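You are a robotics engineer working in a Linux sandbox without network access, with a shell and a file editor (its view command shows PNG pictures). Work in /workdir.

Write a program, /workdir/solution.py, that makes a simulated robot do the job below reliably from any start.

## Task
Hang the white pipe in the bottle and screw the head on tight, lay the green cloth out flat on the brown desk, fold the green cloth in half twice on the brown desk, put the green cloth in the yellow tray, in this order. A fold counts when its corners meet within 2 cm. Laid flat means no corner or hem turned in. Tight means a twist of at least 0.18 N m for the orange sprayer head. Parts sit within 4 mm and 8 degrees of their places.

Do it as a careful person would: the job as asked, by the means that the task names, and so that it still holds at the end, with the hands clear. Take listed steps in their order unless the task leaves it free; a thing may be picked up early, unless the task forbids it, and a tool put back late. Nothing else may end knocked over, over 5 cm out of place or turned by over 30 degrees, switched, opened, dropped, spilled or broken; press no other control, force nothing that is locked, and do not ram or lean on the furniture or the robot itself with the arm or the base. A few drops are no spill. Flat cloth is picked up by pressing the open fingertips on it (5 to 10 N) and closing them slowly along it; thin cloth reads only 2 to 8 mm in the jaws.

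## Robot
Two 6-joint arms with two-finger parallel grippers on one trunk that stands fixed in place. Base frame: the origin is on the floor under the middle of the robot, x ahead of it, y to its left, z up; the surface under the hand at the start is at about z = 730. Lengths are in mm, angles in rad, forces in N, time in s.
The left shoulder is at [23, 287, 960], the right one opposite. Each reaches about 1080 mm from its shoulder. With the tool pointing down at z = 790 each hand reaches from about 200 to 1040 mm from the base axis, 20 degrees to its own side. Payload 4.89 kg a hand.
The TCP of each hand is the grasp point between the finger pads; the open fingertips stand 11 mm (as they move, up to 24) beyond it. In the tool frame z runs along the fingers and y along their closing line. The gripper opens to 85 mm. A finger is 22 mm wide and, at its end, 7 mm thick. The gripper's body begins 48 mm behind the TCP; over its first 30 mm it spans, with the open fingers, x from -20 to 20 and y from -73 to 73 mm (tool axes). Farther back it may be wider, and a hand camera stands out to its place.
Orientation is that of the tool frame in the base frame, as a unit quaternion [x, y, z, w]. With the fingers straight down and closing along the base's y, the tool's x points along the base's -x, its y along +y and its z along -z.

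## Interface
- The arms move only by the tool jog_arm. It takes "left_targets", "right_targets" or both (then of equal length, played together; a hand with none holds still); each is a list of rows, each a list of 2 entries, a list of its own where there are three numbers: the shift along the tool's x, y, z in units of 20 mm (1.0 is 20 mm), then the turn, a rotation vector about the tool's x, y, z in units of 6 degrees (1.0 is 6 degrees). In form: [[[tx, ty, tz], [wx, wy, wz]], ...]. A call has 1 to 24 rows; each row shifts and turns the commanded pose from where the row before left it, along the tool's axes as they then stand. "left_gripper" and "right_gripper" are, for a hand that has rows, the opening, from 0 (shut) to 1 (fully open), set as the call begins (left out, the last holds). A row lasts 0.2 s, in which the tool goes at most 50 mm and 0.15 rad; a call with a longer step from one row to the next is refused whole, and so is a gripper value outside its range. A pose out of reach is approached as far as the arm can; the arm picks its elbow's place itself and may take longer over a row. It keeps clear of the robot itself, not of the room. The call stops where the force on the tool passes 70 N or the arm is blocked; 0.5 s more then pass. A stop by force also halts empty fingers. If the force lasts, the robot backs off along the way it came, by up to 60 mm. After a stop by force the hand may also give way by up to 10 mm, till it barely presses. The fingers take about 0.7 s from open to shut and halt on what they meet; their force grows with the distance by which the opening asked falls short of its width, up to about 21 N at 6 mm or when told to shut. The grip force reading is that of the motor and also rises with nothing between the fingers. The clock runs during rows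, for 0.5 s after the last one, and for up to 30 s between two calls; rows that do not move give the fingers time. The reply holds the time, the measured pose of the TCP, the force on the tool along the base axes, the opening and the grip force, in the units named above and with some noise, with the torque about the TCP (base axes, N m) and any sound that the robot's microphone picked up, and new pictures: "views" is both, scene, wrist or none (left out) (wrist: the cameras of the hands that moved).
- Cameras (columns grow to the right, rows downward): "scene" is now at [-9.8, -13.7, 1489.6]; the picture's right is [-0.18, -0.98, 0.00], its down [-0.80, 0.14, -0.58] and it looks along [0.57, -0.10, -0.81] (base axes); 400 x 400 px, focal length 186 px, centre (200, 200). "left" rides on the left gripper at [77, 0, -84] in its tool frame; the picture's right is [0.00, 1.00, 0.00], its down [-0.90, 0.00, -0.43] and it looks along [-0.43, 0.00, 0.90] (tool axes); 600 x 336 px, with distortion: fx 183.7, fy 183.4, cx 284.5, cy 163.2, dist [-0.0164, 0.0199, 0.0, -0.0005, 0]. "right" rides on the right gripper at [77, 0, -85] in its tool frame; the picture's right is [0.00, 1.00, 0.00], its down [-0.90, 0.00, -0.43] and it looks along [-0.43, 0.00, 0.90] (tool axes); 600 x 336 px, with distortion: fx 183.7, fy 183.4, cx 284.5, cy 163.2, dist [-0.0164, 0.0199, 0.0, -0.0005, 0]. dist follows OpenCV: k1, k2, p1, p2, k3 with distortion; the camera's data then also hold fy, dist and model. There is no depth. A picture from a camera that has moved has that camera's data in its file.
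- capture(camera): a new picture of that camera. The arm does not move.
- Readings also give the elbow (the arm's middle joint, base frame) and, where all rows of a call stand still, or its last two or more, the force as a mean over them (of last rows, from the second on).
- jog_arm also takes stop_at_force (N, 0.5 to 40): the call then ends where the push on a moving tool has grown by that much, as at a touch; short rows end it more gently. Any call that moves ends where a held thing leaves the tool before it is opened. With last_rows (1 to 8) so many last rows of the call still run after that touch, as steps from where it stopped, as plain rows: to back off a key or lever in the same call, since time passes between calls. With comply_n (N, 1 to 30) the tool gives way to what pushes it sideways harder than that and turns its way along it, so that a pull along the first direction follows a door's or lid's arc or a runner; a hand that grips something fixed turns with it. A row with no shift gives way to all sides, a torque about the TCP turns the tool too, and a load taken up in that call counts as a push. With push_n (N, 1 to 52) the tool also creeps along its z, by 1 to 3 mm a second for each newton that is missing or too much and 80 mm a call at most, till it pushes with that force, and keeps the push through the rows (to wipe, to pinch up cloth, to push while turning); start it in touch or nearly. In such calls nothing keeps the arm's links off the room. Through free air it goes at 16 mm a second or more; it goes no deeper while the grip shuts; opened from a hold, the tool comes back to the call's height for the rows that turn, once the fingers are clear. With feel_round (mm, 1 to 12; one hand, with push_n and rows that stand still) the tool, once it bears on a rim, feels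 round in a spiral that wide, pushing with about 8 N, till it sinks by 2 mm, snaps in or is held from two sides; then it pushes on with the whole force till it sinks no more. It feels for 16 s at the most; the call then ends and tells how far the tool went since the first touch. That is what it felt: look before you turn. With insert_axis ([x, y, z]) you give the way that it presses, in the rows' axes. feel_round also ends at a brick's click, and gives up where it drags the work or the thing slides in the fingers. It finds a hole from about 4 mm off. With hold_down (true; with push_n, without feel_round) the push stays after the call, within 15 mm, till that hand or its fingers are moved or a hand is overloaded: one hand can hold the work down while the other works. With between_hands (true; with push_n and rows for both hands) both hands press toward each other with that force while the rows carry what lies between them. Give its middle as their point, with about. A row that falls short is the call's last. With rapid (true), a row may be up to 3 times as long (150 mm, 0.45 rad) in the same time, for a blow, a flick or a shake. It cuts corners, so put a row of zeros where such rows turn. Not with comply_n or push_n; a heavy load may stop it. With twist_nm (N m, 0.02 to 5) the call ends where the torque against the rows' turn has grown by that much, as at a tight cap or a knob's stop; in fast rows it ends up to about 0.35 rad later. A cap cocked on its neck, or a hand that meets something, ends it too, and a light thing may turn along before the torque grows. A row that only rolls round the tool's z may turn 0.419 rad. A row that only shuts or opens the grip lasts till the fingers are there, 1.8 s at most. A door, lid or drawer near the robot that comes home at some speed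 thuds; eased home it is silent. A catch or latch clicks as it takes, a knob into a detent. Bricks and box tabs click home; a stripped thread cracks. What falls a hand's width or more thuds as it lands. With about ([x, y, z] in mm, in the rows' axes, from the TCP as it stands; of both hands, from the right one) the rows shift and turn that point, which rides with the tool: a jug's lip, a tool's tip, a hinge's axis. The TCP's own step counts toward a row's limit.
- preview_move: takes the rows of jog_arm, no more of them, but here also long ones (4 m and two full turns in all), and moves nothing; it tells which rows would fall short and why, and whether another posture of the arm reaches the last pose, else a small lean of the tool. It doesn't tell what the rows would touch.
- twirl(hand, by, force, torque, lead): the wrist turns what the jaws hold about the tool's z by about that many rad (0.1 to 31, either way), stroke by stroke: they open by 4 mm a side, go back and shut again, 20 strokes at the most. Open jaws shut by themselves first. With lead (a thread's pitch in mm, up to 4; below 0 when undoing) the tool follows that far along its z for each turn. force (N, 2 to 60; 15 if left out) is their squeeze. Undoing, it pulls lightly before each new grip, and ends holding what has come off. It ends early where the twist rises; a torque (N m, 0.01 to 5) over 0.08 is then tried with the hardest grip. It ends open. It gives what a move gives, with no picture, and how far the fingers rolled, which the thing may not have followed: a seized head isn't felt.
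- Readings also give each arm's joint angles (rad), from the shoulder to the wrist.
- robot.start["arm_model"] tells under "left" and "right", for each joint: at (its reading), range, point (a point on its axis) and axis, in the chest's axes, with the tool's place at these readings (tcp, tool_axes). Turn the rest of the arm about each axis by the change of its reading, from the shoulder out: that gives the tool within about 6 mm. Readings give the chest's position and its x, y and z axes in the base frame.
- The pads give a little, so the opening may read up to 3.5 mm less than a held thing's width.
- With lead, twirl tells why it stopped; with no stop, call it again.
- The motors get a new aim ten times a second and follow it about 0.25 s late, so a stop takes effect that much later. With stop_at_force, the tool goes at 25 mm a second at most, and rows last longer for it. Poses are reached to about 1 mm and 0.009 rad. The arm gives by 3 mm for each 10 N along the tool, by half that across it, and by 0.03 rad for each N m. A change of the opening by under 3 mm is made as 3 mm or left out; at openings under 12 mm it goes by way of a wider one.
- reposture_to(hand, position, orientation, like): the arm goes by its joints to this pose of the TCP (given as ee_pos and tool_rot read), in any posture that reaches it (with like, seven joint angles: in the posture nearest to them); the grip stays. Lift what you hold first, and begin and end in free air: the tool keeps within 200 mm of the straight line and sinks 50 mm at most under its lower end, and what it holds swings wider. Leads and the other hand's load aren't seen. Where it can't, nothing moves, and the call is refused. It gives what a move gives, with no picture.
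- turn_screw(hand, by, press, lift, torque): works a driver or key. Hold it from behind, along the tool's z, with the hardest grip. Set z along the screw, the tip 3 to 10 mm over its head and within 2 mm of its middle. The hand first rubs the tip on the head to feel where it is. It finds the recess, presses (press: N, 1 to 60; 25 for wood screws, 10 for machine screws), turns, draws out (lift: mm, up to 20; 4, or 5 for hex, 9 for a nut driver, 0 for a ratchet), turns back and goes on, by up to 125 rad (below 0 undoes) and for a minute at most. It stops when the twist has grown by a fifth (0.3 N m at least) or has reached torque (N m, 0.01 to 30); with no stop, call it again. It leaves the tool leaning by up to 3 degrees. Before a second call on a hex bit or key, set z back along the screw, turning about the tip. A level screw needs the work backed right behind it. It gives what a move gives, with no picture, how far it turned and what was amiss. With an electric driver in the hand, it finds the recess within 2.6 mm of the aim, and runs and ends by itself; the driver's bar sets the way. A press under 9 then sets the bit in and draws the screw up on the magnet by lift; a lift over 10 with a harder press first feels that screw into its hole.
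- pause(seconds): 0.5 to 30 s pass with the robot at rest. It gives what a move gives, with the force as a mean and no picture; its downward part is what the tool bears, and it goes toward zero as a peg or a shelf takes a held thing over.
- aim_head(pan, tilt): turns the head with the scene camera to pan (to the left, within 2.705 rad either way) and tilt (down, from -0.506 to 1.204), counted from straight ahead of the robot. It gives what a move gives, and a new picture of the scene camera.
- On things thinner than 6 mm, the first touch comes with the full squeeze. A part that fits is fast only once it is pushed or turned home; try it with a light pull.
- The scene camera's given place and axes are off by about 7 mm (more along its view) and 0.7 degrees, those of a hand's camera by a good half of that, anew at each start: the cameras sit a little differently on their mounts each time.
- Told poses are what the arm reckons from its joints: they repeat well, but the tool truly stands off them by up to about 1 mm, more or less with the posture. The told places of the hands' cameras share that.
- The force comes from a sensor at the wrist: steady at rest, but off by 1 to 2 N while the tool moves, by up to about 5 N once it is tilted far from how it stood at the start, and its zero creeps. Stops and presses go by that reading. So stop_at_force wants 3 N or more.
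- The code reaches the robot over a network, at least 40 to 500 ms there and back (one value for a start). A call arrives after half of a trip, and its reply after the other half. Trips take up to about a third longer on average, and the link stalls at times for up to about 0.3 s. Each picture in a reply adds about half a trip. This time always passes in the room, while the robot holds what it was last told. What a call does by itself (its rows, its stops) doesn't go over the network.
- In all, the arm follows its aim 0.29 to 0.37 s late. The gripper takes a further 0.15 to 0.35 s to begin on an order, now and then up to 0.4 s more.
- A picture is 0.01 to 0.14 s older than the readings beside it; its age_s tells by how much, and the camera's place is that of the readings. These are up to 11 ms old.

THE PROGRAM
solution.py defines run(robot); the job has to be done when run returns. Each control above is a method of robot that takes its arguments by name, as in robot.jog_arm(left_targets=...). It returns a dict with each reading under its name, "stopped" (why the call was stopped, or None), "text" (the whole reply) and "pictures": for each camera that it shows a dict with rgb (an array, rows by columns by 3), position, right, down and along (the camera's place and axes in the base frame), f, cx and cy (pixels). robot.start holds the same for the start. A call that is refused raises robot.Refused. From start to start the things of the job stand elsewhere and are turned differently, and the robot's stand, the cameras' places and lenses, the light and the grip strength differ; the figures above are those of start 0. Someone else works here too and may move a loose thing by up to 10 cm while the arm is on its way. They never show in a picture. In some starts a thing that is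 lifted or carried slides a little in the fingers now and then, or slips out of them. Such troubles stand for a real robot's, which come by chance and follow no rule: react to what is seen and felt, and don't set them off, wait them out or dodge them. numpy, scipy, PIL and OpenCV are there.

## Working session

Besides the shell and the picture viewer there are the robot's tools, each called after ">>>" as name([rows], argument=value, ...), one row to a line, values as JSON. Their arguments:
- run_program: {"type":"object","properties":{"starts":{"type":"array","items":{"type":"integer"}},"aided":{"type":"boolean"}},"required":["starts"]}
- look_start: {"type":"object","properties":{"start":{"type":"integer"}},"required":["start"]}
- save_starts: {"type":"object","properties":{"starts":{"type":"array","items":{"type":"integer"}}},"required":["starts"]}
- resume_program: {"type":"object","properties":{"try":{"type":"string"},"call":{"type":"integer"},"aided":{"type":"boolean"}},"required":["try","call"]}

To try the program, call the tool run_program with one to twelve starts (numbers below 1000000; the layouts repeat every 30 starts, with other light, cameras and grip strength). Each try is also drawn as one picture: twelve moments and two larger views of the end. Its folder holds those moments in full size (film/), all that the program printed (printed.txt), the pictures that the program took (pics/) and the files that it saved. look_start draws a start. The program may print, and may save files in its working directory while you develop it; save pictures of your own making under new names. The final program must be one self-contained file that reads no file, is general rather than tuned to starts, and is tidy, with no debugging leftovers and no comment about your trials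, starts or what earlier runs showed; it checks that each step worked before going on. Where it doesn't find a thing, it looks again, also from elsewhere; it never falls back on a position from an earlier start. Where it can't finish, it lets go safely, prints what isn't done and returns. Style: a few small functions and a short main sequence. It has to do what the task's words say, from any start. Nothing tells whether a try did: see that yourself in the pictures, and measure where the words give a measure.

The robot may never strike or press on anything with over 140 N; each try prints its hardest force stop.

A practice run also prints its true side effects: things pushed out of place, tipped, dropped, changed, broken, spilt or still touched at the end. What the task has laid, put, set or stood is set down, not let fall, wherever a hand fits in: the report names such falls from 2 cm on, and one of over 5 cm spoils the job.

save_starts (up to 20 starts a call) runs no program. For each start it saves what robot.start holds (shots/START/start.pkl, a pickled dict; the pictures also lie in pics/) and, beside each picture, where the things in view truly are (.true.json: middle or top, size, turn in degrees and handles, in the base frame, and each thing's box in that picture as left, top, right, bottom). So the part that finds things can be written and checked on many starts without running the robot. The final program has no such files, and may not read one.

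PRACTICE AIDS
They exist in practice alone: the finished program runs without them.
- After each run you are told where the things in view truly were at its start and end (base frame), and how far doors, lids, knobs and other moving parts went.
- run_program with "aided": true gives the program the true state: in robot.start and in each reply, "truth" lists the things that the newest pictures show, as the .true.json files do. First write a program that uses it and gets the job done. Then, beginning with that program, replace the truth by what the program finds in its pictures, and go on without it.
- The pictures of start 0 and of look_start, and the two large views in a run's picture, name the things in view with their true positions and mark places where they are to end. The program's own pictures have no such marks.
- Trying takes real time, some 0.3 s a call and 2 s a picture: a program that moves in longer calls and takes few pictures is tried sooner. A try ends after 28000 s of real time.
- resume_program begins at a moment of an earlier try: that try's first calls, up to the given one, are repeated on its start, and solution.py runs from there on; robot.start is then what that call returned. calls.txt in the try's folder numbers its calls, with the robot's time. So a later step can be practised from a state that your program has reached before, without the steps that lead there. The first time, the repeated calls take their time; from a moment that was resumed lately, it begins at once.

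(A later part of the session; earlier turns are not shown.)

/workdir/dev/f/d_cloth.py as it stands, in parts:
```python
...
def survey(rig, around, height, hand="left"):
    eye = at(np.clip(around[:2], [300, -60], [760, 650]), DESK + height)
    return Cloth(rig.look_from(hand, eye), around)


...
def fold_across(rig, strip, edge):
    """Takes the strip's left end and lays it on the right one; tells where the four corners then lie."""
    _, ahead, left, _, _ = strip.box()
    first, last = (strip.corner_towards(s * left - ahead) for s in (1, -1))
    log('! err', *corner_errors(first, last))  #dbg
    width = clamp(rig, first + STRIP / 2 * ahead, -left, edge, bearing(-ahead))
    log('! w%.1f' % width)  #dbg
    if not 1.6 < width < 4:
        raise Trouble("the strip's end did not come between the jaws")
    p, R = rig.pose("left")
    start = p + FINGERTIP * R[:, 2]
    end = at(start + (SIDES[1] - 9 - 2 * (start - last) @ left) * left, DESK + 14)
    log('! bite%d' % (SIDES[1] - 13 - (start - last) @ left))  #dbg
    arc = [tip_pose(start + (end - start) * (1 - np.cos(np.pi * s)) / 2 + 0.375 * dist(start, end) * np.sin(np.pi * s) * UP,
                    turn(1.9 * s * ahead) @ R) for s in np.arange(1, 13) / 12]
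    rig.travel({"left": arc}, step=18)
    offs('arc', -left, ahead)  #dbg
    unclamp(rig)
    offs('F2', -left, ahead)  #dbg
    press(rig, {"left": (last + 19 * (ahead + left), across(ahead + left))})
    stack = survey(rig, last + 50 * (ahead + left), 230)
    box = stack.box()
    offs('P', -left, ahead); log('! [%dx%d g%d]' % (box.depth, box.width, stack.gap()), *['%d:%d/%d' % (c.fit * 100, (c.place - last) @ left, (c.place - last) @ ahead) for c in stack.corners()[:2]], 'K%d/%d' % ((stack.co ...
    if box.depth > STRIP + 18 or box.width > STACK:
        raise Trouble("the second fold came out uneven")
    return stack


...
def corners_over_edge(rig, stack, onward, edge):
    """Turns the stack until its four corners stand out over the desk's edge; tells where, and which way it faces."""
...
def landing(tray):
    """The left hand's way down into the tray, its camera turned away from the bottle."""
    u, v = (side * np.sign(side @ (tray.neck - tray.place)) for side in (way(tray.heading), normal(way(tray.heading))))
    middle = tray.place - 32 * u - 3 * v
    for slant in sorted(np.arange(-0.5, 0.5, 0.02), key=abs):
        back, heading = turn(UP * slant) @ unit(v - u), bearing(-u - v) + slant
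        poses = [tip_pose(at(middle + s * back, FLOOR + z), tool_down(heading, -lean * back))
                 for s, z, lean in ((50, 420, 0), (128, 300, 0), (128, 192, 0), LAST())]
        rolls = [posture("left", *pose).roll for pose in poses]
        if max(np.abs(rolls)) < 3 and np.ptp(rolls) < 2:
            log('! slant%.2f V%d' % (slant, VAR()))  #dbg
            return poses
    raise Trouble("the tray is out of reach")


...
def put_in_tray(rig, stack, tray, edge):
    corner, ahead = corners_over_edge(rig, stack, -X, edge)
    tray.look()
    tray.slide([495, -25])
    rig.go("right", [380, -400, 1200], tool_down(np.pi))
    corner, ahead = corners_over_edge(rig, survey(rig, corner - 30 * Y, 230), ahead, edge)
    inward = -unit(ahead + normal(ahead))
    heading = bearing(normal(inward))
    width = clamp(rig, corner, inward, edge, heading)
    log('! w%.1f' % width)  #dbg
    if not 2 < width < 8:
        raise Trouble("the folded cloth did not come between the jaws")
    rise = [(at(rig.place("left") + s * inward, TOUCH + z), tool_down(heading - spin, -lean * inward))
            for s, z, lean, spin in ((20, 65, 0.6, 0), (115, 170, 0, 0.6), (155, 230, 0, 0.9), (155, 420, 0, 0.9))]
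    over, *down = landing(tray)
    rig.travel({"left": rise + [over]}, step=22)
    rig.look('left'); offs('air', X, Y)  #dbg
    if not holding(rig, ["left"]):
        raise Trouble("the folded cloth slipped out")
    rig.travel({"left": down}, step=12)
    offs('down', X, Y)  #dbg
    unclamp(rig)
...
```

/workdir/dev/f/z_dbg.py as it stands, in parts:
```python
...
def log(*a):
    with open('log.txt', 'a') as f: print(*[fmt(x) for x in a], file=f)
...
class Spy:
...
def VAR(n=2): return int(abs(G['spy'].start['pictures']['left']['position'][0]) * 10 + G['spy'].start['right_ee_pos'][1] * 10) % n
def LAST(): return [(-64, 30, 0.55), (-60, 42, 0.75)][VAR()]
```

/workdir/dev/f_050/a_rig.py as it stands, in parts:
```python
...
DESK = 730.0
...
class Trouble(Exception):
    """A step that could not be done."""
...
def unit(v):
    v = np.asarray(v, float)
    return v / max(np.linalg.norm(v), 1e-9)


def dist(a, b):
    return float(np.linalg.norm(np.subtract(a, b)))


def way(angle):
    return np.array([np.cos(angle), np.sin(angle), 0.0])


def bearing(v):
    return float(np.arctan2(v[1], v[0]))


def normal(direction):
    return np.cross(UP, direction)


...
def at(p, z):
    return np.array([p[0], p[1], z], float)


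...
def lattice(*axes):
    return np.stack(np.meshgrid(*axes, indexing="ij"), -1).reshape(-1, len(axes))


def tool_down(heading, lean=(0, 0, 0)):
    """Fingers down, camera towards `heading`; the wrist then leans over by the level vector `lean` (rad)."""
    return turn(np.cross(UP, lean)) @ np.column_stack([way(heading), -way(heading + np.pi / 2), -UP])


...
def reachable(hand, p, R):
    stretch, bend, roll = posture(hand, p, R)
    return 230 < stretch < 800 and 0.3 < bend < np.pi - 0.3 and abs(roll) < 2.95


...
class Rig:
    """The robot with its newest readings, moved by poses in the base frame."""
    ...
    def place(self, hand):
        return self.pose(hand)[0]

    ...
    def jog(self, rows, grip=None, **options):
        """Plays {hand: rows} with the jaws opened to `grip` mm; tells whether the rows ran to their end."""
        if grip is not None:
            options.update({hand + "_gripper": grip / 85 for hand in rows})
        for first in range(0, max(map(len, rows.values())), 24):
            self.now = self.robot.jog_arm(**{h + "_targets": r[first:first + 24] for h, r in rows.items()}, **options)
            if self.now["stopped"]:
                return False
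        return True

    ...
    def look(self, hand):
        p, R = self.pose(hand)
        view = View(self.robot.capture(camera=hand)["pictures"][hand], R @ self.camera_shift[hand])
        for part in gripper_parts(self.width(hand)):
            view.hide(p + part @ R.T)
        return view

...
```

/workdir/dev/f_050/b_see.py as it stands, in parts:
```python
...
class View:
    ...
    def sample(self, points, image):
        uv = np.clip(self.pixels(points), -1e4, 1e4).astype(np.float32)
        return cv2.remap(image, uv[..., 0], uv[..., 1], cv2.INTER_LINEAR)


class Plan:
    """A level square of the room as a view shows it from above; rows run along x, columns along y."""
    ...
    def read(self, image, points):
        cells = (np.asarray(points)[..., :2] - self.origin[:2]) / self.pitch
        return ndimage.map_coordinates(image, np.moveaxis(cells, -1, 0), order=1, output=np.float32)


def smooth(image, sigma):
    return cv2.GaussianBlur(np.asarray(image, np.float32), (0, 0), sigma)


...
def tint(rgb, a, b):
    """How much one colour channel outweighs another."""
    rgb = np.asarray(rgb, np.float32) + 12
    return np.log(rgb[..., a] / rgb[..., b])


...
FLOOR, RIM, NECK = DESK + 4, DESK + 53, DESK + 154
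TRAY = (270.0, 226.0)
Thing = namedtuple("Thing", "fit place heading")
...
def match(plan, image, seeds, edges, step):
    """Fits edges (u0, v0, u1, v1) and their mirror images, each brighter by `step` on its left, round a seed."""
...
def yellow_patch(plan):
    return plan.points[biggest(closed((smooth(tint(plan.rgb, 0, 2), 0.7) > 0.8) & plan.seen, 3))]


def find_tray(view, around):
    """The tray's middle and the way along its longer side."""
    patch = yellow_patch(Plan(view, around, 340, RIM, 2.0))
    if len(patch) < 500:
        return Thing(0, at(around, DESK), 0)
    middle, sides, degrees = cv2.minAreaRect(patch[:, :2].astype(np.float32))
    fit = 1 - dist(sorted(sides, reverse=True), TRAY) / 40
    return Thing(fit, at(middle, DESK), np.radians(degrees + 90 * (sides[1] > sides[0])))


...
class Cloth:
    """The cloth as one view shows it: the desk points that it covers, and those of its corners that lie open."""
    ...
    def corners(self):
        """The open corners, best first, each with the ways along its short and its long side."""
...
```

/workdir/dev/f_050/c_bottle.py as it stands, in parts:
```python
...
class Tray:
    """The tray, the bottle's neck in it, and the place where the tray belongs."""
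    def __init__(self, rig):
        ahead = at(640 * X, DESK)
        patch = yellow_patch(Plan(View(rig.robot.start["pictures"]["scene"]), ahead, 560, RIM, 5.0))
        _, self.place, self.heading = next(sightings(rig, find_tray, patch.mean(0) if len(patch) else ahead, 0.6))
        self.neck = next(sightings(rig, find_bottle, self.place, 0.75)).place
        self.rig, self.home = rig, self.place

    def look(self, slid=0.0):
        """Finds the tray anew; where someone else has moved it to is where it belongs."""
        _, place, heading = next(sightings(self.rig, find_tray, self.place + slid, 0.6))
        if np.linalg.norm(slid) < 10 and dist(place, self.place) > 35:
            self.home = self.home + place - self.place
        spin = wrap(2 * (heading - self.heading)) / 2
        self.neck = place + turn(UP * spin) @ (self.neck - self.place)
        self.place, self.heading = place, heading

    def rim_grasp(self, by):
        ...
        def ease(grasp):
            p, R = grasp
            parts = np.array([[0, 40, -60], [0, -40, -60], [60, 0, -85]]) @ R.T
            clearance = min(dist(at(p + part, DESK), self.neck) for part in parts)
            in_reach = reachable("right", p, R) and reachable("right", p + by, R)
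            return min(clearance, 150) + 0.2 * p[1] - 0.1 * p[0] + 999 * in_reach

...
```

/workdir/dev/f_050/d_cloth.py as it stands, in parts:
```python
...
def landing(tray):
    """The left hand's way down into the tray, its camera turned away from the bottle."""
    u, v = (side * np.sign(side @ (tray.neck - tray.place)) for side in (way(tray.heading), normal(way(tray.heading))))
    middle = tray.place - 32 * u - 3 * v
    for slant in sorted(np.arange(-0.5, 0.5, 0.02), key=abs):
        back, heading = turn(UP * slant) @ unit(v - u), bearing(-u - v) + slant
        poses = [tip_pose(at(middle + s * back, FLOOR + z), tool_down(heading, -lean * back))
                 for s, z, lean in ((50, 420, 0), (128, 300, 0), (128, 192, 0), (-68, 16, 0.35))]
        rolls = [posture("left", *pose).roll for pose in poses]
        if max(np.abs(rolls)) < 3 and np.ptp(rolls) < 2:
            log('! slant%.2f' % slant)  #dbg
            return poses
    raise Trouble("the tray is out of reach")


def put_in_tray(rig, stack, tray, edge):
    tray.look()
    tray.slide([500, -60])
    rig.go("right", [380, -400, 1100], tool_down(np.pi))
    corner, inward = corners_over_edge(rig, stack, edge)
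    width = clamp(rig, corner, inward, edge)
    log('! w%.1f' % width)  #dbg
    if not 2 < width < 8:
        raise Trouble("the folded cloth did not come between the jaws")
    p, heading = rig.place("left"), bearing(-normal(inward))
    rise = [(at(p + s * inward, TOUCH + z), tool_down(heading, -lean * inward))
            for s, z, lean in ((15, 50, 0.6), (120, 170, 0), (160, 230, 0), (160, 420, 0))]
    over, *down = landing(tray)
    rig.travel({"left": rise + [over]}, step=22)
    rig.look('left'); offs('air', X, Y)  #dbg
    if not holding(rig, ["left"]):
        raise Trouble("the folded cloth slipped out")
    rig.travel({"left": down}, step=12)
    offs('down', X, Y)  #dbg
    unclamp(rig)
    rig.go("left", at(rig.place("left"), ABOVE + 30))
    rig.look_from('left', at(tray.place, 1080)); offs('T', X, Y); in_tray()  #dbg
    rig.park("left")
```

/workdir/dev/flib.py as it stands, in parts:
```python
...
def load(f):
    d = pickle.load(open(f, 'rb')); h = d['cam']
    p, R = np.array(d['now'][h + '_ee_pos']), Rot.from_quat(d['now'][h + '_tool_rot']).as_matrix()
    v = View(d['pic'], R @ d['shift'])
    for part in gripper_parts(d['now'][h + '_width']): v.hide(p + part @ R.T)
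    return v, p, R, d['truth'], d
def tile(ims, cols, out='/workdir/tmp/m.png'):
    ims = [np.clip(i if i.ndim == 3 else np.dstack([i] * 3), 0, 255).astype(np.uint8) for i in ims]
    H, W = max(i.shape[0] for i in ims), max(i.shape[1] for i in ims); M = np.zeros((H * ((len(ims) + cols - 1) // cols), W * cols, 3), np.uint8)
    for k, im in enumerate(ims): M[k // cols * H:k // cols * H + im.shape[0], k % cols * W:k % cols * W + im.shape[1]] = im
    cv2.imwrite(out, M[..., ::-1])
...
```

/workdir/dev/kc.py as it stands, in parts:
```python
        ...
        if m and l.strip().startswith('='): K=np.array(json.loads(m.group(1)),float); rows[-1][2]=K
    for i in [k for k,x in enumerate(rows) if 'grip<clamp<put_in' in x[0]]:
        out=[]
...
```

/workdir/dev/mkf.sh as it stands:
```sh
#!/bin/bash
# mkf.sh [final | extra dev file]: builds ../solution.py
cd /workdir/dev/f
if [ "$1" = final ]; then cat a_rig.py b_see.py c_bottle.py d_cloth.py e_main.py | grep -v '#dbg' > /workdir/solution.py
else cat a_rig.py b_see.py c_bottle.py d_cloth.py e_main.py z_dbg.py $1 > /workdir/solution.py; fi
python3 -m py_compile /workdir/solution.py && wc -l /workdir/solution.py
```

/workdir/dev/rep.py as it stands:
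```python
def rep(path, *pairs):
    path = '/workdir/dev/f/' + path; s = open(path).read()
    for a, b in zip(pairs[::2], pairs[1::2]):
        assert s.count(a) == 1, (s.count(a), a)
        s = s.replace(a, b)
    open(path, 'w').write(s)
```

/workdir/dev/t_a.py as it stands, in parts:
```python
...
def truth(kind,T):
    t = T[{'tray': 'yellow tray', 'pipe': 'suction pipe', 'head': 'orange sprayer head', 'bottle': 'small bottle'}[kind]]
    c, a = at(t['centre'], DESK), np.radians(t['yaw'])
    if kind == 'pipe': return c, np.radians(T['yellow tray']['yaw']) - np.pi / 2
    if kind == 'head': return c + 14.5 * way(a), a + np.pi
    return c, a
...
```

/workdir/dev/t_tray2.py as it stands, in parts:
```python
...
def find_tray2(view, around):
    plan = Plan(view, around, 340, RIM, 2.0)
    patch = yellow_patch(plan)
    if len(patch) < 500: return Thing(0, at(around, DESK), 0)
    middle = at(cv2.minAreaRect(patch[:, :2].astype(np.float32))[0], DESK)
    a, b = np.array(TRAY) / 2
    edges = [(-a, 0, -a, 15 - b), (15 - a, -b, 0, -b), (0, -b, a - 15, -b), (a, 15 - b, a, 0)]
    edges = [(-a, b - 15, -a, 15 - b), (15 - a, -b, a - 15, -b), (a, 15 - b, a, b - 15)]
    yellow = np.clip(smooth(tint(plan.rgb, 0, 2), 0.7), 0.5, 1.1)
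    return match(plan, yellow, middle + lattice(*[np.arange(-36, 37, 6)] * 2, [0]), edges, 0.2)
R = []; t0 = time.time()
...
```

```bash
cd /workdir/dev; cp -r f f_051; cat > /tmp/e.py <<'E'
exec(open('/workdir/dev/rep.py').read())
rep('b_see.py', '''    patch = yellow_patch(Plan(view, around, 340, RIM, 2.0))
    if len(patch) < 500:
        return Thing(0, at(around, DESK), 0)
    middle, sides, degrees = cv2.minAreaRect(patch[:, :2].astype(np.float32))
    fit = 1 - dist(sorted(sides, reverse=True), TRAY) / 40
    return Thing(fit, at(middle, DESK), np.radians(degrees + 90 * (sides[1] > sides[0])))
''', '''    plan = Plan(view, around, 340, RIM, 2.0)
    patch = yellow_patch(plan)
    if len(patch) < 500:
        return Thing(0, at(around, DESK), 0)
    seeds = at(cv2.minAreaRect(patch[:, :2].astype(np.float32))[0], DESK) + lattice(*[np.arange(-36, 37, 6)] * 2, [0])
    u, v = np.array(TRAY) / 2
    edges = [(-u, v - 15, -u, 15 - v), (15 - u, -v, u - 15, -v), (u, 15 - v, u, v - 15)]
    return match(plan, np.clip(smooth(tint(plan.rgb, 0, 2), 0.7), 0.5, 1.1), seeds, edges, 0.2)
''')
rep('c_bottle.py', 'else ahead, 0.6))', 'else ahead, 0.5))', 'self.place + slid, 0.6))', 'self.place + slid, 0.5))',
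 '''in_reach = reachable("right", p, R) and reachable("right", p + by, R)''',
 '''in_reach = all(reachable("right", q, R) and q[1] > -450 for q in (p, p + by))''')
rep('a_rig.py', '''            if self.now["stopped"]:
''', '''            if any(word in (self.now["stopped"] or "") for word in ("limit", "blocked")):
                raise Trouble("an arm ran into something")
            if self.now["stopped"]:
''')
rep('d_cloth.py', 'SIDES[1] - 9 - 2 * (start', 'SIDES[1] - 1 - 2 * (start',
'''    corner, ahead = corners_over_edge(rig, survey(rig, corner - 30 * Y, 230), ahead, edge)
    inward = -unit(ahead + normal(ahead))
    heading = bearing(normal(inward))
''', '''    carry(rig, *corners_over_edge(rig, survey(rig, corner - 30 * Y, 230), ahead, edge), tray, edge)


def carry(rig, corner, ahead, tray, edge):
    inward = -unit(ahead + normal(ahead))
    heading = bearing(-normal(inward))
''', '''tool_down(heading - spin, -lean * inward))
            for s, z, lean, spin in ((20, 65, 0.6, 0), (115, 170, 0, 0.6), (155, 230, 0, 0.9), (155, 420, 0, 0.9))]''',
'''tool_down(heading, -lean * inward))
            for s, z, lean in ((20, 65, 0.6), (115, 170, 0), (155, 230, 0), (155, 420, 0))]''')
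rep('z_dbg.py', 'def LAST(): return [(-64, 30, 0.55), (-60, 42, 0.75)][VAR()]', 'def LAST(): return (-64, 30, 0.55)')
E
python3 /tmp/e.py; cat > mkres.py <<'E'
#!/usr/bin/env python3
"""mkres.py run: table of resume moments (before the K clamp) -> f/x_res.py"""
exec(open('/workdir/dev/flib.py').read())
import re
T = []
for r in sorted(glob.glob('/workdir/runs/%s_start*' % sys.argv[1])):
    L = open(r + '/log.txt').read().split('\n')
    k = next((i for i, l in enumerate(L) if 'capture left survey<put_in_tray' in l), None)
    if k is None: continue
    n = int(L[k].split()[0][1:]); d = pickle.load(open(r + '/c%03d.pkl' % n, 'rb')); sh = {}; truth = {}
    for f in sorted(glob.glob(r + '/c*.pkl')):
        if int(f[-7:-4]) <= n: e = pickle.load(open(f, 'rb')); sh[e['cam']] = e['shift'].tolist(); truth.update(e['truth'])
    T.append(dict(start=r[-3:], call=n - 1, p=d['now']['left_ee_pos'], shift=sh, tray=truth['yellow tray']['centre'], yaw=truth['yellow tray']['yaw'], neck=truth['small bottle']['centre'], edge=truth['brown desk']['top'][1] + 600))
    print(r[14:], n - 1, [l for l in open(r + '/calls.txt') if re.match(r'\s*%d\b' % (n - 1), l)][:1])
open('/workdir/dev/f/x_res.py', 'w').write('TABLE = %r\n' % T + '''
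def run(robot):
    robot = Spy(robot); rig = Rig.__new__(Rig); rig.robot, rig.now = robot, robot.start; robot.rig = rig
    S = min(TABLE, key=lambda s: dist(s['p'], rig.place('left')))
    rig.camera_shift = {h: np.array(v) for h, v in S['shift'].items()}
    tray = Tray.__new__(Tray); tray.rig, tray.place, tray.heading, tray.neck = rig, at(S['tray'], DESK), np.radians(S['yaw']), at(S['neck'], DESK); tray.home = tray.place
    log('! | from', S['start'])
    try: stage(rig, tray, S['edge'])
    except Trouble as t: log('! TROUBLE', t)
    print(' '.join(l[2:].strip() for l in open('log.txt') if l.startswith('!')))
def stage(rig, tray, edge):
    cloth = Cloth(rig.look('left'), at(rig.place('left'), DESK))
    carry(rig, *corners_over_edge(rig, cloth, way(1.05), edge), tray, edge)
''')
E
python3 mkres.py 051; ./mkf.sh x_res.py
```

```text
051_start234 270 ['270 547.3 s jog_arm\n']
051_start235 287 ['287 603.5 s jog_arm\n']
051_start236 325 ['325 692.2 s jog_arm\n']
051_start237 261 ['261 517.5 s jog_arm\n']
051_start238 276 ['276 603.7 s jog_arm\n']
051_start239 293 ['293 702.6 s jog_arm\n']
051_start240 258 ['258 561.9 s jog_arm\n']
051_start241 294 ['294 578.8 s jog_arm\n']
051_start242 271 ['271 561.1 s jog_arm\n']
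051_start243 253 ['253 548.8 s jog_arm\n']
051_start244 275 ['275 621.3 s jog_arm\n']
051_start245 280 ['280 576.0 s jog_arm\n']
1457 /workdir/solution.py
```

>>> resume_program(try="051_start234", call=270, aided=true)

```text
start 234: the program crashed; ended at 561 s after 7 calls; force stops 0; side effects: round cloth is still touched; picture: runs/052_start234/film.png
truly, at the start (base frame, mm): small bottle middle [522.0, -429.0, 809.0], turned 164.0 degrees; suction pipe middle [673.0, -415.0, 741.0], turned 164.0 degrees; orange sprayer head middle [564.0, -337.0, 764.0], turned 164.0 degrees; green cloth middle [652.0, 204.0, 752.0], its own corners [[683.0, 202.0, 751.0], [711.0, 114.0, 745.0], [642.0, 115.0, 731.0], [665.0, 306.0, 732.0]], 20% lying open; brown desk top [663.0, -45.0, 730.0], turned -90.0 degrees; round tray top [614.0, -397.0, 734.0], turned 164.0 degrees; yellow tray middle [614.0, -397.0, 756.0], turned 164.0 degrees
truly, at the end (base frame, mm): small bottle middle [405.0, -53.0, 809.0], turned 164.0 degrees; orange sprayer head middle [392.0, -45.0, 902.0], turned -33.0 degrees; green cloth middle [487.0, 492.0, 738.0], its own corners [[455.0, 574.0, 767.0], [458.0, 569.0, 764.0], [454.0, 569.0, 767.0], [454.0, 574.0, 768.0]], 26% lying open; brown desk top [663.0, -45.0, 730.0], turned -90.0 degrees; round tray top [498.0, -23.0, 734.0], turned 165.0 degrees
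Traceback (most recent call last):
  File "solution.py", line 1452, in run
    try: stage(rig, tray, S['edge'])
         ~~~~~^^^^^^^^^^^^^^^^^^^^^^
  File "solution.py", line 1457, in stage
    carry(rig, *corners_over_edge(rig, cloth, way(1.05), edge), tray, edge)
    ~~~~~^^^^^^^^^^^^^^^^^^^^^^^^^^^^^^^^^^^^^^^^^^^^^^^^^^^^^^^^^^^^^^^^^^
  File "solution.py", line 1276, in carry
    over, *down = landing(tray)
                  ~~~~~~~^^^^^^
  File "solution.py", line 1243, in landing
    log('! slant%.2f V%d' % (slant, VAR()))  #dbg
                                    ~~~^^
  File "solution.py", line 1442, in VAR
    def VAR(n=2): return int(abs(G['spy'].start['pictures']['left']['position'][0]) * 10 + G['spy'].start['right_ee_pos'][1] * 10) % n
                                 ~~~~~~~~~~~~~~~~~~~~~~~~~~^^^^^^^^
KeyError: 'left'
```

>>> resume_program(try="051_start242", call=271, aided=true)

```text
start 242: the program crashed; ended at 574 s after 7 calls; force stops 0; side effects: round cloth is still touched; picture: runs/053_start242/film.png
truly, at the start (base frame, mm): small bottle middle [401.0, -266.0, 809.0], turned 163.0 degrees; suction pipe middle [552.0, -256.0, 741.0], turned 163.0 degrees; orange sprayer head middle [446.0, -175.0, 764.0], turned 163.0 degrees; green cloth middle [540.0, 185.0, 749.0], its own corners [[590.0, 203.0, 732.0], [637.0, 119.0, 758.0], [498.0, 191.0, 731.0], [552.0, 293.0, 738.0]], 27% lying open; brown desk top [613.0, -45.0, 730.0], turned -90.0 degrees; round tray top [494.0, -237.0, 734.0], turned 163.0 degrees; yellow tray middle [494.0, -237.0, 756.0], turned 163.0 degrees
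truly, at the end (base frame, mm): small bottle middle [404.0, -51.0, 809.0], turned 158.0 degrees; orange sprayer head middle [419.0, -54.0, 902.0], turned 169.0 degrees; green cloth middle [490.0, 491.0, 738.0], its own corners [[455.0, 571.0, 767.0], [458.0, 569.0, 767.0], [457.0, 572.0, 766.0], [455.0, 572.0, 767.0]], 26% lying open; brown desk top [613.0, -45.0, 730.0], turned -90.0 degrees; round tray top [498.0, -23.0, 734.0], turned 162.0 degrees; pillow middle [695.0, 890.0, 622.0], turned 88.0 degrees
Traceback (most recent call last):
  File "solution.py", line 1452, in run
    try: stage(rig, tray, S['edge'])
         ~~~~~^^^^^^^^^^^^^^^^^^^^^^
  File "solution.py", line 1457, in stage
    carry(rig, *corners_over_edge(rig, cloth, way(1.05), edge), tray, edge)
    ~~~~~^^^^^^^^^^^^^^^^^^^^^^^^^^^^^^^^^^^^^^^^^^^^^^^^^^^^^^^^^^^^^^^^^^
  File "solution.py", line 1276, in carry
    over, *down = landing(tray)
                  ~~~~~~~^^^^^^
  File "solution.py", line 1243, in landing
    log('! slant%.2f V%d' % (slant, VAR()))  #dbg
                                    ~~~^^
  File "solution.py", line 1442, in VAR
    def VAR(n=2): return int(abs(G['spy'].start['pictures']['left']['position'][0]) * 10 + G['spy'].start['right_ee_pos'][1] * 10) % n
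                                 ~~~~~~~~~~~~~~~~~~~~~~~~~~^^^^^^^^
KeyError: 'left'
```

>>> resume_program(try="051_start235", call=287, aided=true)

```text
start 235: the program crashed; ended at 617 s after 7 calls; force stops 0; side effects: round cloth is still touched; picture: runs/054_start235/film.png
truly, at the start (base frame, mm): small bottle middle [685.0, -259.0, 809.0], turned 67.0 degrees; suction pipe middle [680.0, -410.0, 741.0], turned 67.0 degrees; orange sprayer head middle [771.0, -312.0, 764.0], turned 67.0 degrees; green cloth middle [691.0, 235.0, 750.0], its own corners [[717.0, 223.0, 731.0], [741.0, 152.0, 739.0], [628.0, 176.0, 768.0], [738.0, 340.0, 732.0]], 24% lying open; brown desk top [663.0, -95.0, 730.0], turned -90.0 degrees; round tray top [705.0, -354.0, 734.0], turned 67.0 degrees; yellow tray middle [705.0, -354.0, 756.0], turned 67.0 degrees
truly, at the end (base frame, mm): small bottle middle [478.0, 68.0, 809.0], turned 67.0 degrees; suction pipe middle [478.0, 69.0, 823.0], turned 38.0 degrees; orange sprayer head middle [493.0, 64.0, 902.0], turned 163.0 degrees; green cloth middle [498.0, 443.0, 738.0], its own corners [[466.0, 524.0, 768.0], [466.0, 523.0, 767.0], [468.0, 516.0, 767.0], [465.0, 522.0, 769.0]], 26% lying open; brown desk top [663.0, -95.0, 730.0], turned -90.0 degrees; round tray top [497.0, -27.0, 734.0], turned 67.0 degrees; pillow middle [745.0, 840.0, 622.0], turned 88.0 degrees
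Traceback (most recent call last):
  File "solution.py", line 1452, in run
    try: stage(rig, tray, S['edge'])
         ~~~~~^^^^^^^^^^^^^^^^^^^^^^
  File "solution.py", line 1457, in stage
    carry(rig, *corners_over_edge(rig, cloth, way(1.05), edge), tray, edge)
    ~~~~~^^^^^^^^^^^^^^^^^^^^^^^^^^^^^^^^^^^^^^^^^^^^^^^^^^^^^^^^^^^^^^^^^^
  File "solution.py", line 1276, in carry
    over, *down = landing(tray)
                  ~~~~~~~^^^^^^
  File "solution.py", line 1243, in landing
    log('! slant%.2f V%d' % (slant, VAR()))  #dbg
                                    ~~~^^
  File "solution.py", line 1442, in VAR
    def VAR(n=2): return int(abs(G['spy'].start['pictures']['left']['position'][0]) * 10 + G['spy'].start['right_ee_pos'][1] * 10) % n
                                 ~~~~~~~~~~~~~~~~~~~~~~~~~~^^^^^^^^
KeyError: 'left'
```

```bash
ls /workdir/runs | tail -4
```

```text
051_start245
052_start234
053_start242
054_start235
```

```bash
cd /workdir/dev; cat > /tmp/e.py <<'E'
exec(open('/workdir/dev/rep.py').read())
rep('d_cloth.py', "log('! slant%.2f V%d' % (slant, VAR()))", "log('! slant%.2f' % slant)", "LAST())]", "(-64, 30, 0.55))]")
E
python3 /tmp/e.py; ./mkf.sh x_res.py
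```

```text
1457 /workdir/solution.py
```

>>> resume_program(try="051_start234", call=270, aided=true)

```text
start 234: the program ran to its end; ended at 595 s after 18 calls; force stops 0; side effects: none; picture: runs/055_start234/film.png
truly, at the start (base frame, mm): small bottle middle [522.0, -429.0, 809.0], turned 164.0 degrees; suction pipe middle [673.0, -415.0, 741.0], turned 164.0 degrees; orange sprayer head middle [564.0, -337.0, 764.0], turned 164.0 degrees; green cloth middle [652.0, 204.0, 752.0], its own corners [[683.0, 202.0, 751.0], [711.0, 114.0, 745.0], [642.0, 115.0, 731.0], [665.0, 306.0, 732.0]], 20% lying open; brown desk top [663.0, -45.0, 730.0], turned -90.0 degrees; round tray top [614.0, -397.0, 734.0], turned 164.0 degrees; yellow tray middle [614.0, -397.0, 756.0], turned 164.0 degrees
truly, at the end (base frame, mm): small bottle middle [405.0, -53.0, 809.0], turned 164.0 degrees; suction pipe middle [405.0, -53.0, 823.0], turned -68.0 degrees; orange sprayer head middle [392.0, -45.0, 902.0], turned -33.0 degrees; green cloth middle [522.0, -30.0, 738.0], its own corners [[479.0, 58.0, 744.0], [480.0, 50.0, 751.0], [482.0, 63.0, 737.0], [482.0, 62.0, 739.0]], 27% lying open; brown desk top [663.0, -45.0, 730.0], turned -90.0 degrees; round tray top [498.0, -23.0, 734.0], turned 165.0 degrees
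| from 234 moved max19 t14 over26 h1.09 0,-1 s 30/-7 21/-14 29/3 31/2 > 30/15 25/12 27/19 29/18 w4.3 slant0.00 air max10 t448 down max9 t57 T max19 -1/0/14 0/-8/21 1/4/7 1/3/9 t21 [136x136 g16]
```

>>> resume_program(try="051_start242", call=271, aided=true)

```text
start 242: the program ran to its end; ended at 608 s after 18 calls; force stops 0; side effects: none; picture: runs/056_start242/film.png
truly, at the start (base frame, mm): small bottle middle [401.0, -266.0, 809.0], turned 163.0 degrees; suction pipe middle [552.0, -256.0, 741.0], turned 163.0 degrees; orange sprayer head middle [446.0, -175.0, 764.0], turned 163.0 degrees; green cloth middle [540.0, 185.0, 749.0], its own corners [[590.0, 203.0, 732.0], [637.0, 119.0, 758.0], [498.0, 191.0, 731.0], [552.0, 293.0, 738.0]], 27% lying open; brown desk top [613.0, -45.0, 730.0], turned -90.0 degrees; round tray top [494.0, -237.0, 734.0], turned 163.0 degrees; yellow tray middle [494.0, -237.0, 756.0], turned 163.0 degrees
truly, at the end (base frame, mm): small bottle middle [404.0, -51.0, 809.0], turned 158.0 degrees; suction pipe middle [404.0, -50.0, 823.0], turned -68.0 degrees; orange sprayer head middle [419.0, -54.0, 902.0], turned 169.0 degrees; green cloth middle [519.0, -25.0, 744.0], its own corners [[490.0, 67.0, 736.0], [487.0, 67.0, 735.0], [484.0, 59.0, 744.0], [484.0, 64.0, 742.0]], 24% lying open; brown desk top [613.0, -45.0, 730.0], turned -90.0 degrees; round tray top [498.0, -23.0, 734.0], turned 162.0 degrees
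| from 242 moved max14 t14 over28 h1.09 4,0 s 30/0 29/7 29/-7 30/-5 > 28/16 26/20 29/13 30/15 w3.9 slant0.00 air max8 t448 down max8 t56 T max12 3/2/6 0/2/5 -2/-5/14 -2/0/12 t38 [136x135 g13]
```

>>> resume_program(try="051_start235", call=287, aided=true)

```text
start 235: the program ran to its end; ended at 651 s after 18 calls; force stops 0; side effects: none; picture: runs/057_start235/film.png
truly, at the start (base frame, mm): small bottle middle [685.0, -259.0, 809.0], turned 67.0 degrees; suction pipe middle [680.0, -410.0, 741.0], turned 67.0 degrees; orange sprayer head middle [771.0, -312.0, 764.0], turned 67.0 degrees; green cloth middle [691.0, 235.0, 750.0], its own corners [[717.0, 223.0, 731.0], [741.0, 152.0, 739.0], [628.0, 176.0, 768.0], [738.0, 340.0, 732.0]], 24% lying open; brown desk top [663.0, -95.0, 730.0], turned -90.0 degrees; round tray top [705.0, -354.0, 734.0], turned 67.0 degrees; yellow tray middle [705.0, -354.0, 756.0], turned 67.0 degrees
truly, at the end (base frame, mm): small bottle middle [478.0, 68.0, 809.0], turned 67.0 degrees; suction pipe middle [478.0, 69.0, 823.0], turned 38.0 degrees; orange sprayer head middle [493.0, 64.0, 902.0], turned 163.0 degrees; green cloth middle [494.0, -54.0, 738.0], its own corners [[585.0, -24.0, 743.0], [583.0, -24.0, 745.0], [586.0, -21.0, 735.0], [591.0, -23.0, 737.0]], 27% lying open; brown desk top [663.0, -95.0, 730.0], turned -90.0 degrees; round tray top [497.0, -27.0, 734.0], turned 67.0 degrees
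| from 235 moved max27 t15 over29 h1.05 6,0 s 31/-7 27/-12 29/15 33/7 > 31/16 29/14 22/29 28/25 w4.4 slant0.00 air max7 t452 down max8 t60 T max11 -1/-1/13 -3/-1/15 0/2/5 4/0/7 t20 [133x137 g12]
```

```bash
cd /workdir/dev; sed -i "s/'grip<clamp<put_in' in x\[0\]/re.search('grip<clamp<(put_in|carry)', x[0])/" kc.py; for r in 055 056 057; do python3 s.py $r; python3 kc.py $r; done
```

```text
234: | from 234 moved max19 t14 over26 h1.09 0,-1 s 30/-7 21/-14 29/3 31/2 > 30/15 25/12 27/19 29/18 w4.3 slant0 air max10 t448 down max9 t57 T max19 -1/0/14 0/-8/21 1/4/7 1/3/9 t21 [136x136 g16]
234 cl  5/13(12) | cl  3/ 5( 7) | gr  3/ 2( 5) z-0 w4.3 | ca  3/ 1( 5) z-0 w4.3 | ca  8/ 0( 5) z-0 w4.3 | ca  8/ 0( 4) z-1 w4.3 | ca  8/ 1( 4) z-1 w4.3 | un  9/ 3( 4) | wi  9/10(11)
242: | from 242 moved max14 t14 over28 h1.09 4,0 s 30/0 29/7 29/-7 30/-5 > 28/16 26/20 29/13 30/15 w3.9 slant0 air max8 t448 down max8 t56 T max12 3/2/6 0/2/5 -2/-5/14 -2/0/12 t38 [136x135 g13]
242 cl  0/10( 8) | cl  2/ 4( 5) | gr  3/ 2( 4) z-1 w3.9 | ca  2/ 4( 5) z-2 w3.9 | ca  7/ 3( 4) z-2 w3.9 | ca  6/ 4( 4) z-2 w3.9 | ca  6/ 4( 4) z-1 w3.9 | un  9/ 5( 4) | wi  7/ 8( 5)
235: | from 235 moved max27 t15 over29 h1.05 6,0 s 31/-7 27/-12 29/15 33/7 > 31/16 29/14 22/29 28/25 w4.4 slant0 air max7 t452 down max8 t60 T max11 -1/-1/13 -3/-1/15 0/2/5 4/0/7 t20 [133x137 g12]
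235 cl  2/20(10) | cl  5/12( 8) | gr  1/ 2( 5) z1 w4.4 | ca  2/ 2( 5) z2 w4.4 | ca  2/ 2( 6) z2 w4.4 | ca  2/ 3( 5) z2 w4.4 | ca  1/ 4( 5) z2 w4.4 | un  4/ 4( 6) | wi  5/ 8( 6)
```

```bash
cd /workdir/dev; for r in 050 051; do python3 s.py $r c | grep -oE '^[0-9]+:|fits[^f|]*(\|#[0-9]+ p[0-9.,]+ S[0-9]+ F0 [0-9/]+ F1 [0-9/]+)?' | tr '\n' ' ' | sed 's/ \([0-9][0-9][0-9]:\)/\n\1/g' | sed -E 's/.*(^[0-9]+:).*(fits.*fits.*)$/\1 \2/' | cut -c1-260; done
```

```text
222: fits 75 71 85 87 in 4 1 -1 -4 sides 275 279 310 312 true 256 271 313 310 405 411 z 7 1 10 1  fits 80 78 86 87 in 7 3 -3 -7 sides 273 280 309 312 true 260 271 311 311 405 412 z 9 1 9 1 |#208 p2.9,2.9 S282 F0 8/11 F1 11/13
223: fits 76 83 76 85 in 2 2 -2 -2 sides 281 284 309 309 true 271 269 313 306 412 409 z 1 5 1 11  fits 79 81 79 85 in 0 3 -3 0 sides 281 282 311 309 true 271 271 313 306 412 410 z 1 5 1 10 |#206 p2.5,2.9 S282 F0 4/5 F1 3/15
224: fits 68 74 84 72 in -2 2 -2 2 sides 282 282 309 307 true 266 275 314 307 411 413 z 1 1 6 3  fits 71 76 85 80 in -2 1 -1 2 sides 281 281 310 307 true 268 274 314 310 413 414 z 1 1 6 5 |#234 p2.8,2.4 S282 F0 7/8 F1 7/8
225: fits 53 80 61 55 in 15 17 -17 -15 sides 256 279 309 307 true 244 263 288 308 367 413 z 12 4 1 9  fits 58 80 67 72 in 22 26 -26 -22 sides 243 277 309 304 true 247 262 291 305 368 414 z 12 4 1 10 |#552 p2.8,2.8 S282 F0 17/37 F1 17/41
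226: fits 76 87 73 85 in 3 -5 5 -3 sides 283 282 305 310 true 272 270 307 309 411 408 z 1 5 8 6  fits 80 87 77 86 in 2 -3 3 -2 sides 281 280 307 310 true 273 270 309 309 413 409 z 1 5 6 5 |#204 p2.4,2.8 S282 F0 2/7 F1 7/13
227: fits 76 76 85 87 in -1 2 -2 1 sides 281 281 314 312 true 269 269 314 310 413 412 z 2 1 14 3  fits 78 79 85 86 in 0 4 -4 0 sides 278 281 314 311 true 273 269 313 311 415 412 z 1 1 14 3 |#225 p2.9,2.3 S282 F0 2/13 F1 3/13
228: fits 84 80 83 71 in -14 6 -6 14 sides 283 278 312 298 true 269 264 309 300 390 418 z 10 1 1 21  fits 80 81 83 69 in -12 6 -6 12 sides 279 276 314 302 true 269 268 310 304 396 418 z 10 1 1 17 |#314 p2.8,2.4 S282 F0 8/16 F1 8/20
229: fits 73 67 82 85 in 6 7 -7 -6 sides 275 284 315 315 true 266 270 315 311 411 414 z 1 1 1 8  fits 82 75 83 85 in 4 4 -4 -4 sides 277 283 313 313 true 270 272 314 311 413 414 z 1 1 1 8 |#215 p2.4,2.4 S282 F0 5/8 F1 5/12
230: fits 72 85 75 85 in 3 -6 6 -3 sides 283 281 306 313 true 269 272 312 310 412 411 z 2 1 1 1  fits 80 86 76 86 in 2 -3 3 -2 sides 282 281 310 313 true 271 272 313 310 414 411 z 1 1 1 1 |#198 p2.4,2.4 S282 F0 2/5 F1 2/4
231: fits 76 80 85 85 in 1 -2 2 -1 sides 279 279 316 318 true 270 274 315 312 415 415 z 1 1 2 7  fits 78 82 84 86 in 2 -1 1 -2 sides 278 279 315 317 true 273 273 315 313 417 416 z 1 1 3 6 |#233 p2.8,2.8 S282 F0 7/9 F1 7/8
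232: fits 78 86 77 84 in 1 -4 4 -1 sides 284 282 307 310 true 274 275 311 310 413 415 z 1 1 1 2  fits 81 87 78 85 in 0 -3 3 0 sides 283 282 308 310 true 275 275 312 310 414 415 z 1 1 1 2 |#198 p2.8,2.8 S282 F0 2/5 F1 4/8
233: fits 76 84 66 88 in 8 -9 9 -8 sides 283 282 298 310 true 275 272 308 312 413 415 z 1 1 2 3  fits 80 84 74 87 in 4 -5 5 -4 sides 282 281 302 309 true 275 273 308 311 413 415 z 1 1 2 2 |#201 p2.9,2.9 S282 F0 3/4 F1 4/6 
234: fits 78 74 85 67 sides 272 280 316 288 true 258 268 312 306 400 411 z 3 1 1 17  fits 82 74 86 77 sides 273 280 315 299 true 263 268 312 306 404 411 z 1 1 1 16 |#213 p2.5,3.2 S273 F0 6/7 F1 6/9
235: fits 75 82 76 86 sides 282 281 303 311 true 267 269 310 310 413 405 z 1 14 9 3  fits 81 84 83 86 sides 282 281 306 311 true 271 271 310 311 415 408 z 1 11 5 3 |#225 p2.9,2.9 S282 F0 1/8 F1 8/13
236: fits 77 86 74 82 sides 283 285 304 305 true 271 272 312 305 410 411 z 1 1 1 8  fits 80 85 78 81 sides 280 284 305 304 true 270 273 312 307 411 412 z 1 1 1 12 |#262 p2.4,2.9 S274 F0 4/5 F1 4/9
237: fits 77 83 71 85 sides 283 282 305 312 true 271 272 310 310 413 410 z 1 5 1 3  fits 80 83 82 86 sides 281 279 310 313 true 271 275 311 310 414 412 z 1 5 1 3 |#205 p2.4,2.8 S282 F0 2/4 F1 3/13
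238: fits 85 80 82 75 sides 281 285 312 306 true 274 273 315 311 411 419 z 7 1 6 1  fits 83 83 83 80 sides 281 285 312 306 true 273 275 315 311 411 420 z 7 1 5 1 |#220 p2.3,2.3 S282 F0 5/8 F1 6/14
239: fits 74 85 76 87 sides 284 282 307 312 true 271 272 309 311 413 410 z 1 4 1 2  fits 80 86 80 86 sides 282 281 309 312 true 272 273 310 311 413 412 z 1 4 1 2 |#214 p2.8,2.8 S282 F0 2/3 F1 3/13
240: fits 77 84 67 84 sides 282 281 303 315 true 272 270 306 309 413 406 z 1 9 8 6  fits 80 84 77 84 sides 282 280 304 314 true 273 271 307 310 413 408 z 1 8 4 6 |#202 p2.9,2.3 S282 F0 3/9 F1 10/15
241: fits 80 76 85 71 sides 282 282 312 305 true 270 270 313 304 404 415 z 1 1 1 19  fits 81 78 85 82 sides 282 281 312 308 true 270 273 313 309 409 415 z 1 1 1 10 |#232 p3.0,2.2 S282 F0 5/11 F1 9/11
242: fits 87 85 74 69 sides 281 276 306 314 true 273 266 313 312 412 413 z 1 4 1 1  fits 87 85 80 71 sides 280 274 309 314 true 273 267 313 314 413 414 z 1 4 1 1 |#215 p2.9,2.3 S282 F0 3/6 F1 3/7
243: fits 67 86 73 79 sides 283 279 302 313 true 271 261 299 306 395 411 z 1 1 13 12  fits 77 86 78 70 sides 283 280 304 299 true 274 264 302 306 397 415 z 1 1 10 12 |#196 p2.4,2.9 S274 F0 9/25 F1 11/25
244: fits 81 73 82 85 sides 277 280 309 311 true 271 272 312 312 408 418 z 7 1 1 4  fits 84 78 84 85 sides 277 280 307 312 true 273 272 312 313 411 418 z 3 1 1 4 |#219 p2.8,2.8 S282 F0 9/10 F1 8/13
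245: fits 76 84 75 86 sides 282 282 310 310 true 270 272 313 308 413 410 z 2 7 1 2  fits 81 85 78 86 sides 280 281 312 309 true 272 273 313 308 415 411 z 1 6 1 2 |#212 p2.9,2.3 S282 F0 4/5 F1 5/12 
```

```bash
cd /workdir/dev; cat > t_ear.py <<'E'
exec(open('/workdir/dev/flib.py').read())
ims = []; D = []
for r in sorted(glob.glob('/workdir/runs/049_start*') + glob.glob('/workdir/runs/05[01]_start*') + glob.glob('/workdir/runs/05[89]_start*') + glob.glob('/workdir/runs/06*_start*')):
    for f in sorted(glob.glob(r + '/c*.pkl')):
        d = pickle.load(open(f, 'rb'))
        if not d['who'].startswith('inspect_corners') or 'green cloth' not in d['truth']: continue
        v, p, R, T, d = load(f); K = np.array(T['green cloth']['own_corners'], float)
        cl = Cloth(v, at(p, DESK))
        for c in cl.corners():
            k = K[np.argmin(np.linalg.norm(K - c.place, axis=1))]
            if dist(c.place[:2], p[:2]) > 200 or c.fit < .45 or dist(k[:2], c.place[:2]) > 60: continue
            g = lattice(np.arange(-16, 48, .5), np.arange(-16, 48, .5)).reshape(128, 128, 2)
            P = at(c.place, DESK + 2) + g[..., :1] * c.sides[0] + g[..., 1:] * c.sides[1]
            D.append(dict(f=f[14:], fit=c.fit, k=[(k - c.place) @ s for s in c.sides] + [k[2] - DESK], rgb=v.sample(P, v.rgb), green=cl.plan.read(cl.green, P), idx=int(np.argmin(np.linalg.norm(K - c.place, axis=1)))))
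pickle.dump(D, open('/workdir/tmp/ears.pkl', 'wb')); print(len(D))
E
python3 t_ear.py; cat > t_ear2.py <<'E'
exec(open('/workdir/dev/flib.py').read())
D = pickle.load(open('/workdir/tmp/ears.pkl', 'rb'))
D.sort(key=lambda d: -(d['k'][0] + d['k'][1]))
print(np.percentile([(d['k'][0] + d['k'][1]) / 1.414 for d in D], [0, 25, 50, 75, 90, 95, 100]))
ims = []
for d in D[:48] + D[100::12][:24]:
    im = d['rgb'].astype(np.float32); im = np.ascontiguousarray(np.clip(im * 115 / np.median(im), 0, 255).astype(np.uint8))
    cv2.circle(im, (int(d['k'][1] * 2 + 32), int(d['k'][0] * 2 + 32)), 2, (255, 0, 0), -1); cv2.circle(im, (32, 32), 2, (0, 0, 255), -1)
    cv2.putText(im, '%s %d z%d f%d' % (d['f'][9:12], (d['k'][0] + d['k'][1]) / 1.414, d['k'][2], d['fit'] * 100), (2, 10), 0, .35, (255, 255, 255)); ims.append(im)
tile(ims, 12)
E
python3 t_ear2.py
```

```text
619
[-14.3   1.5   3.3   5.5   9.   12.6  54.6]
```

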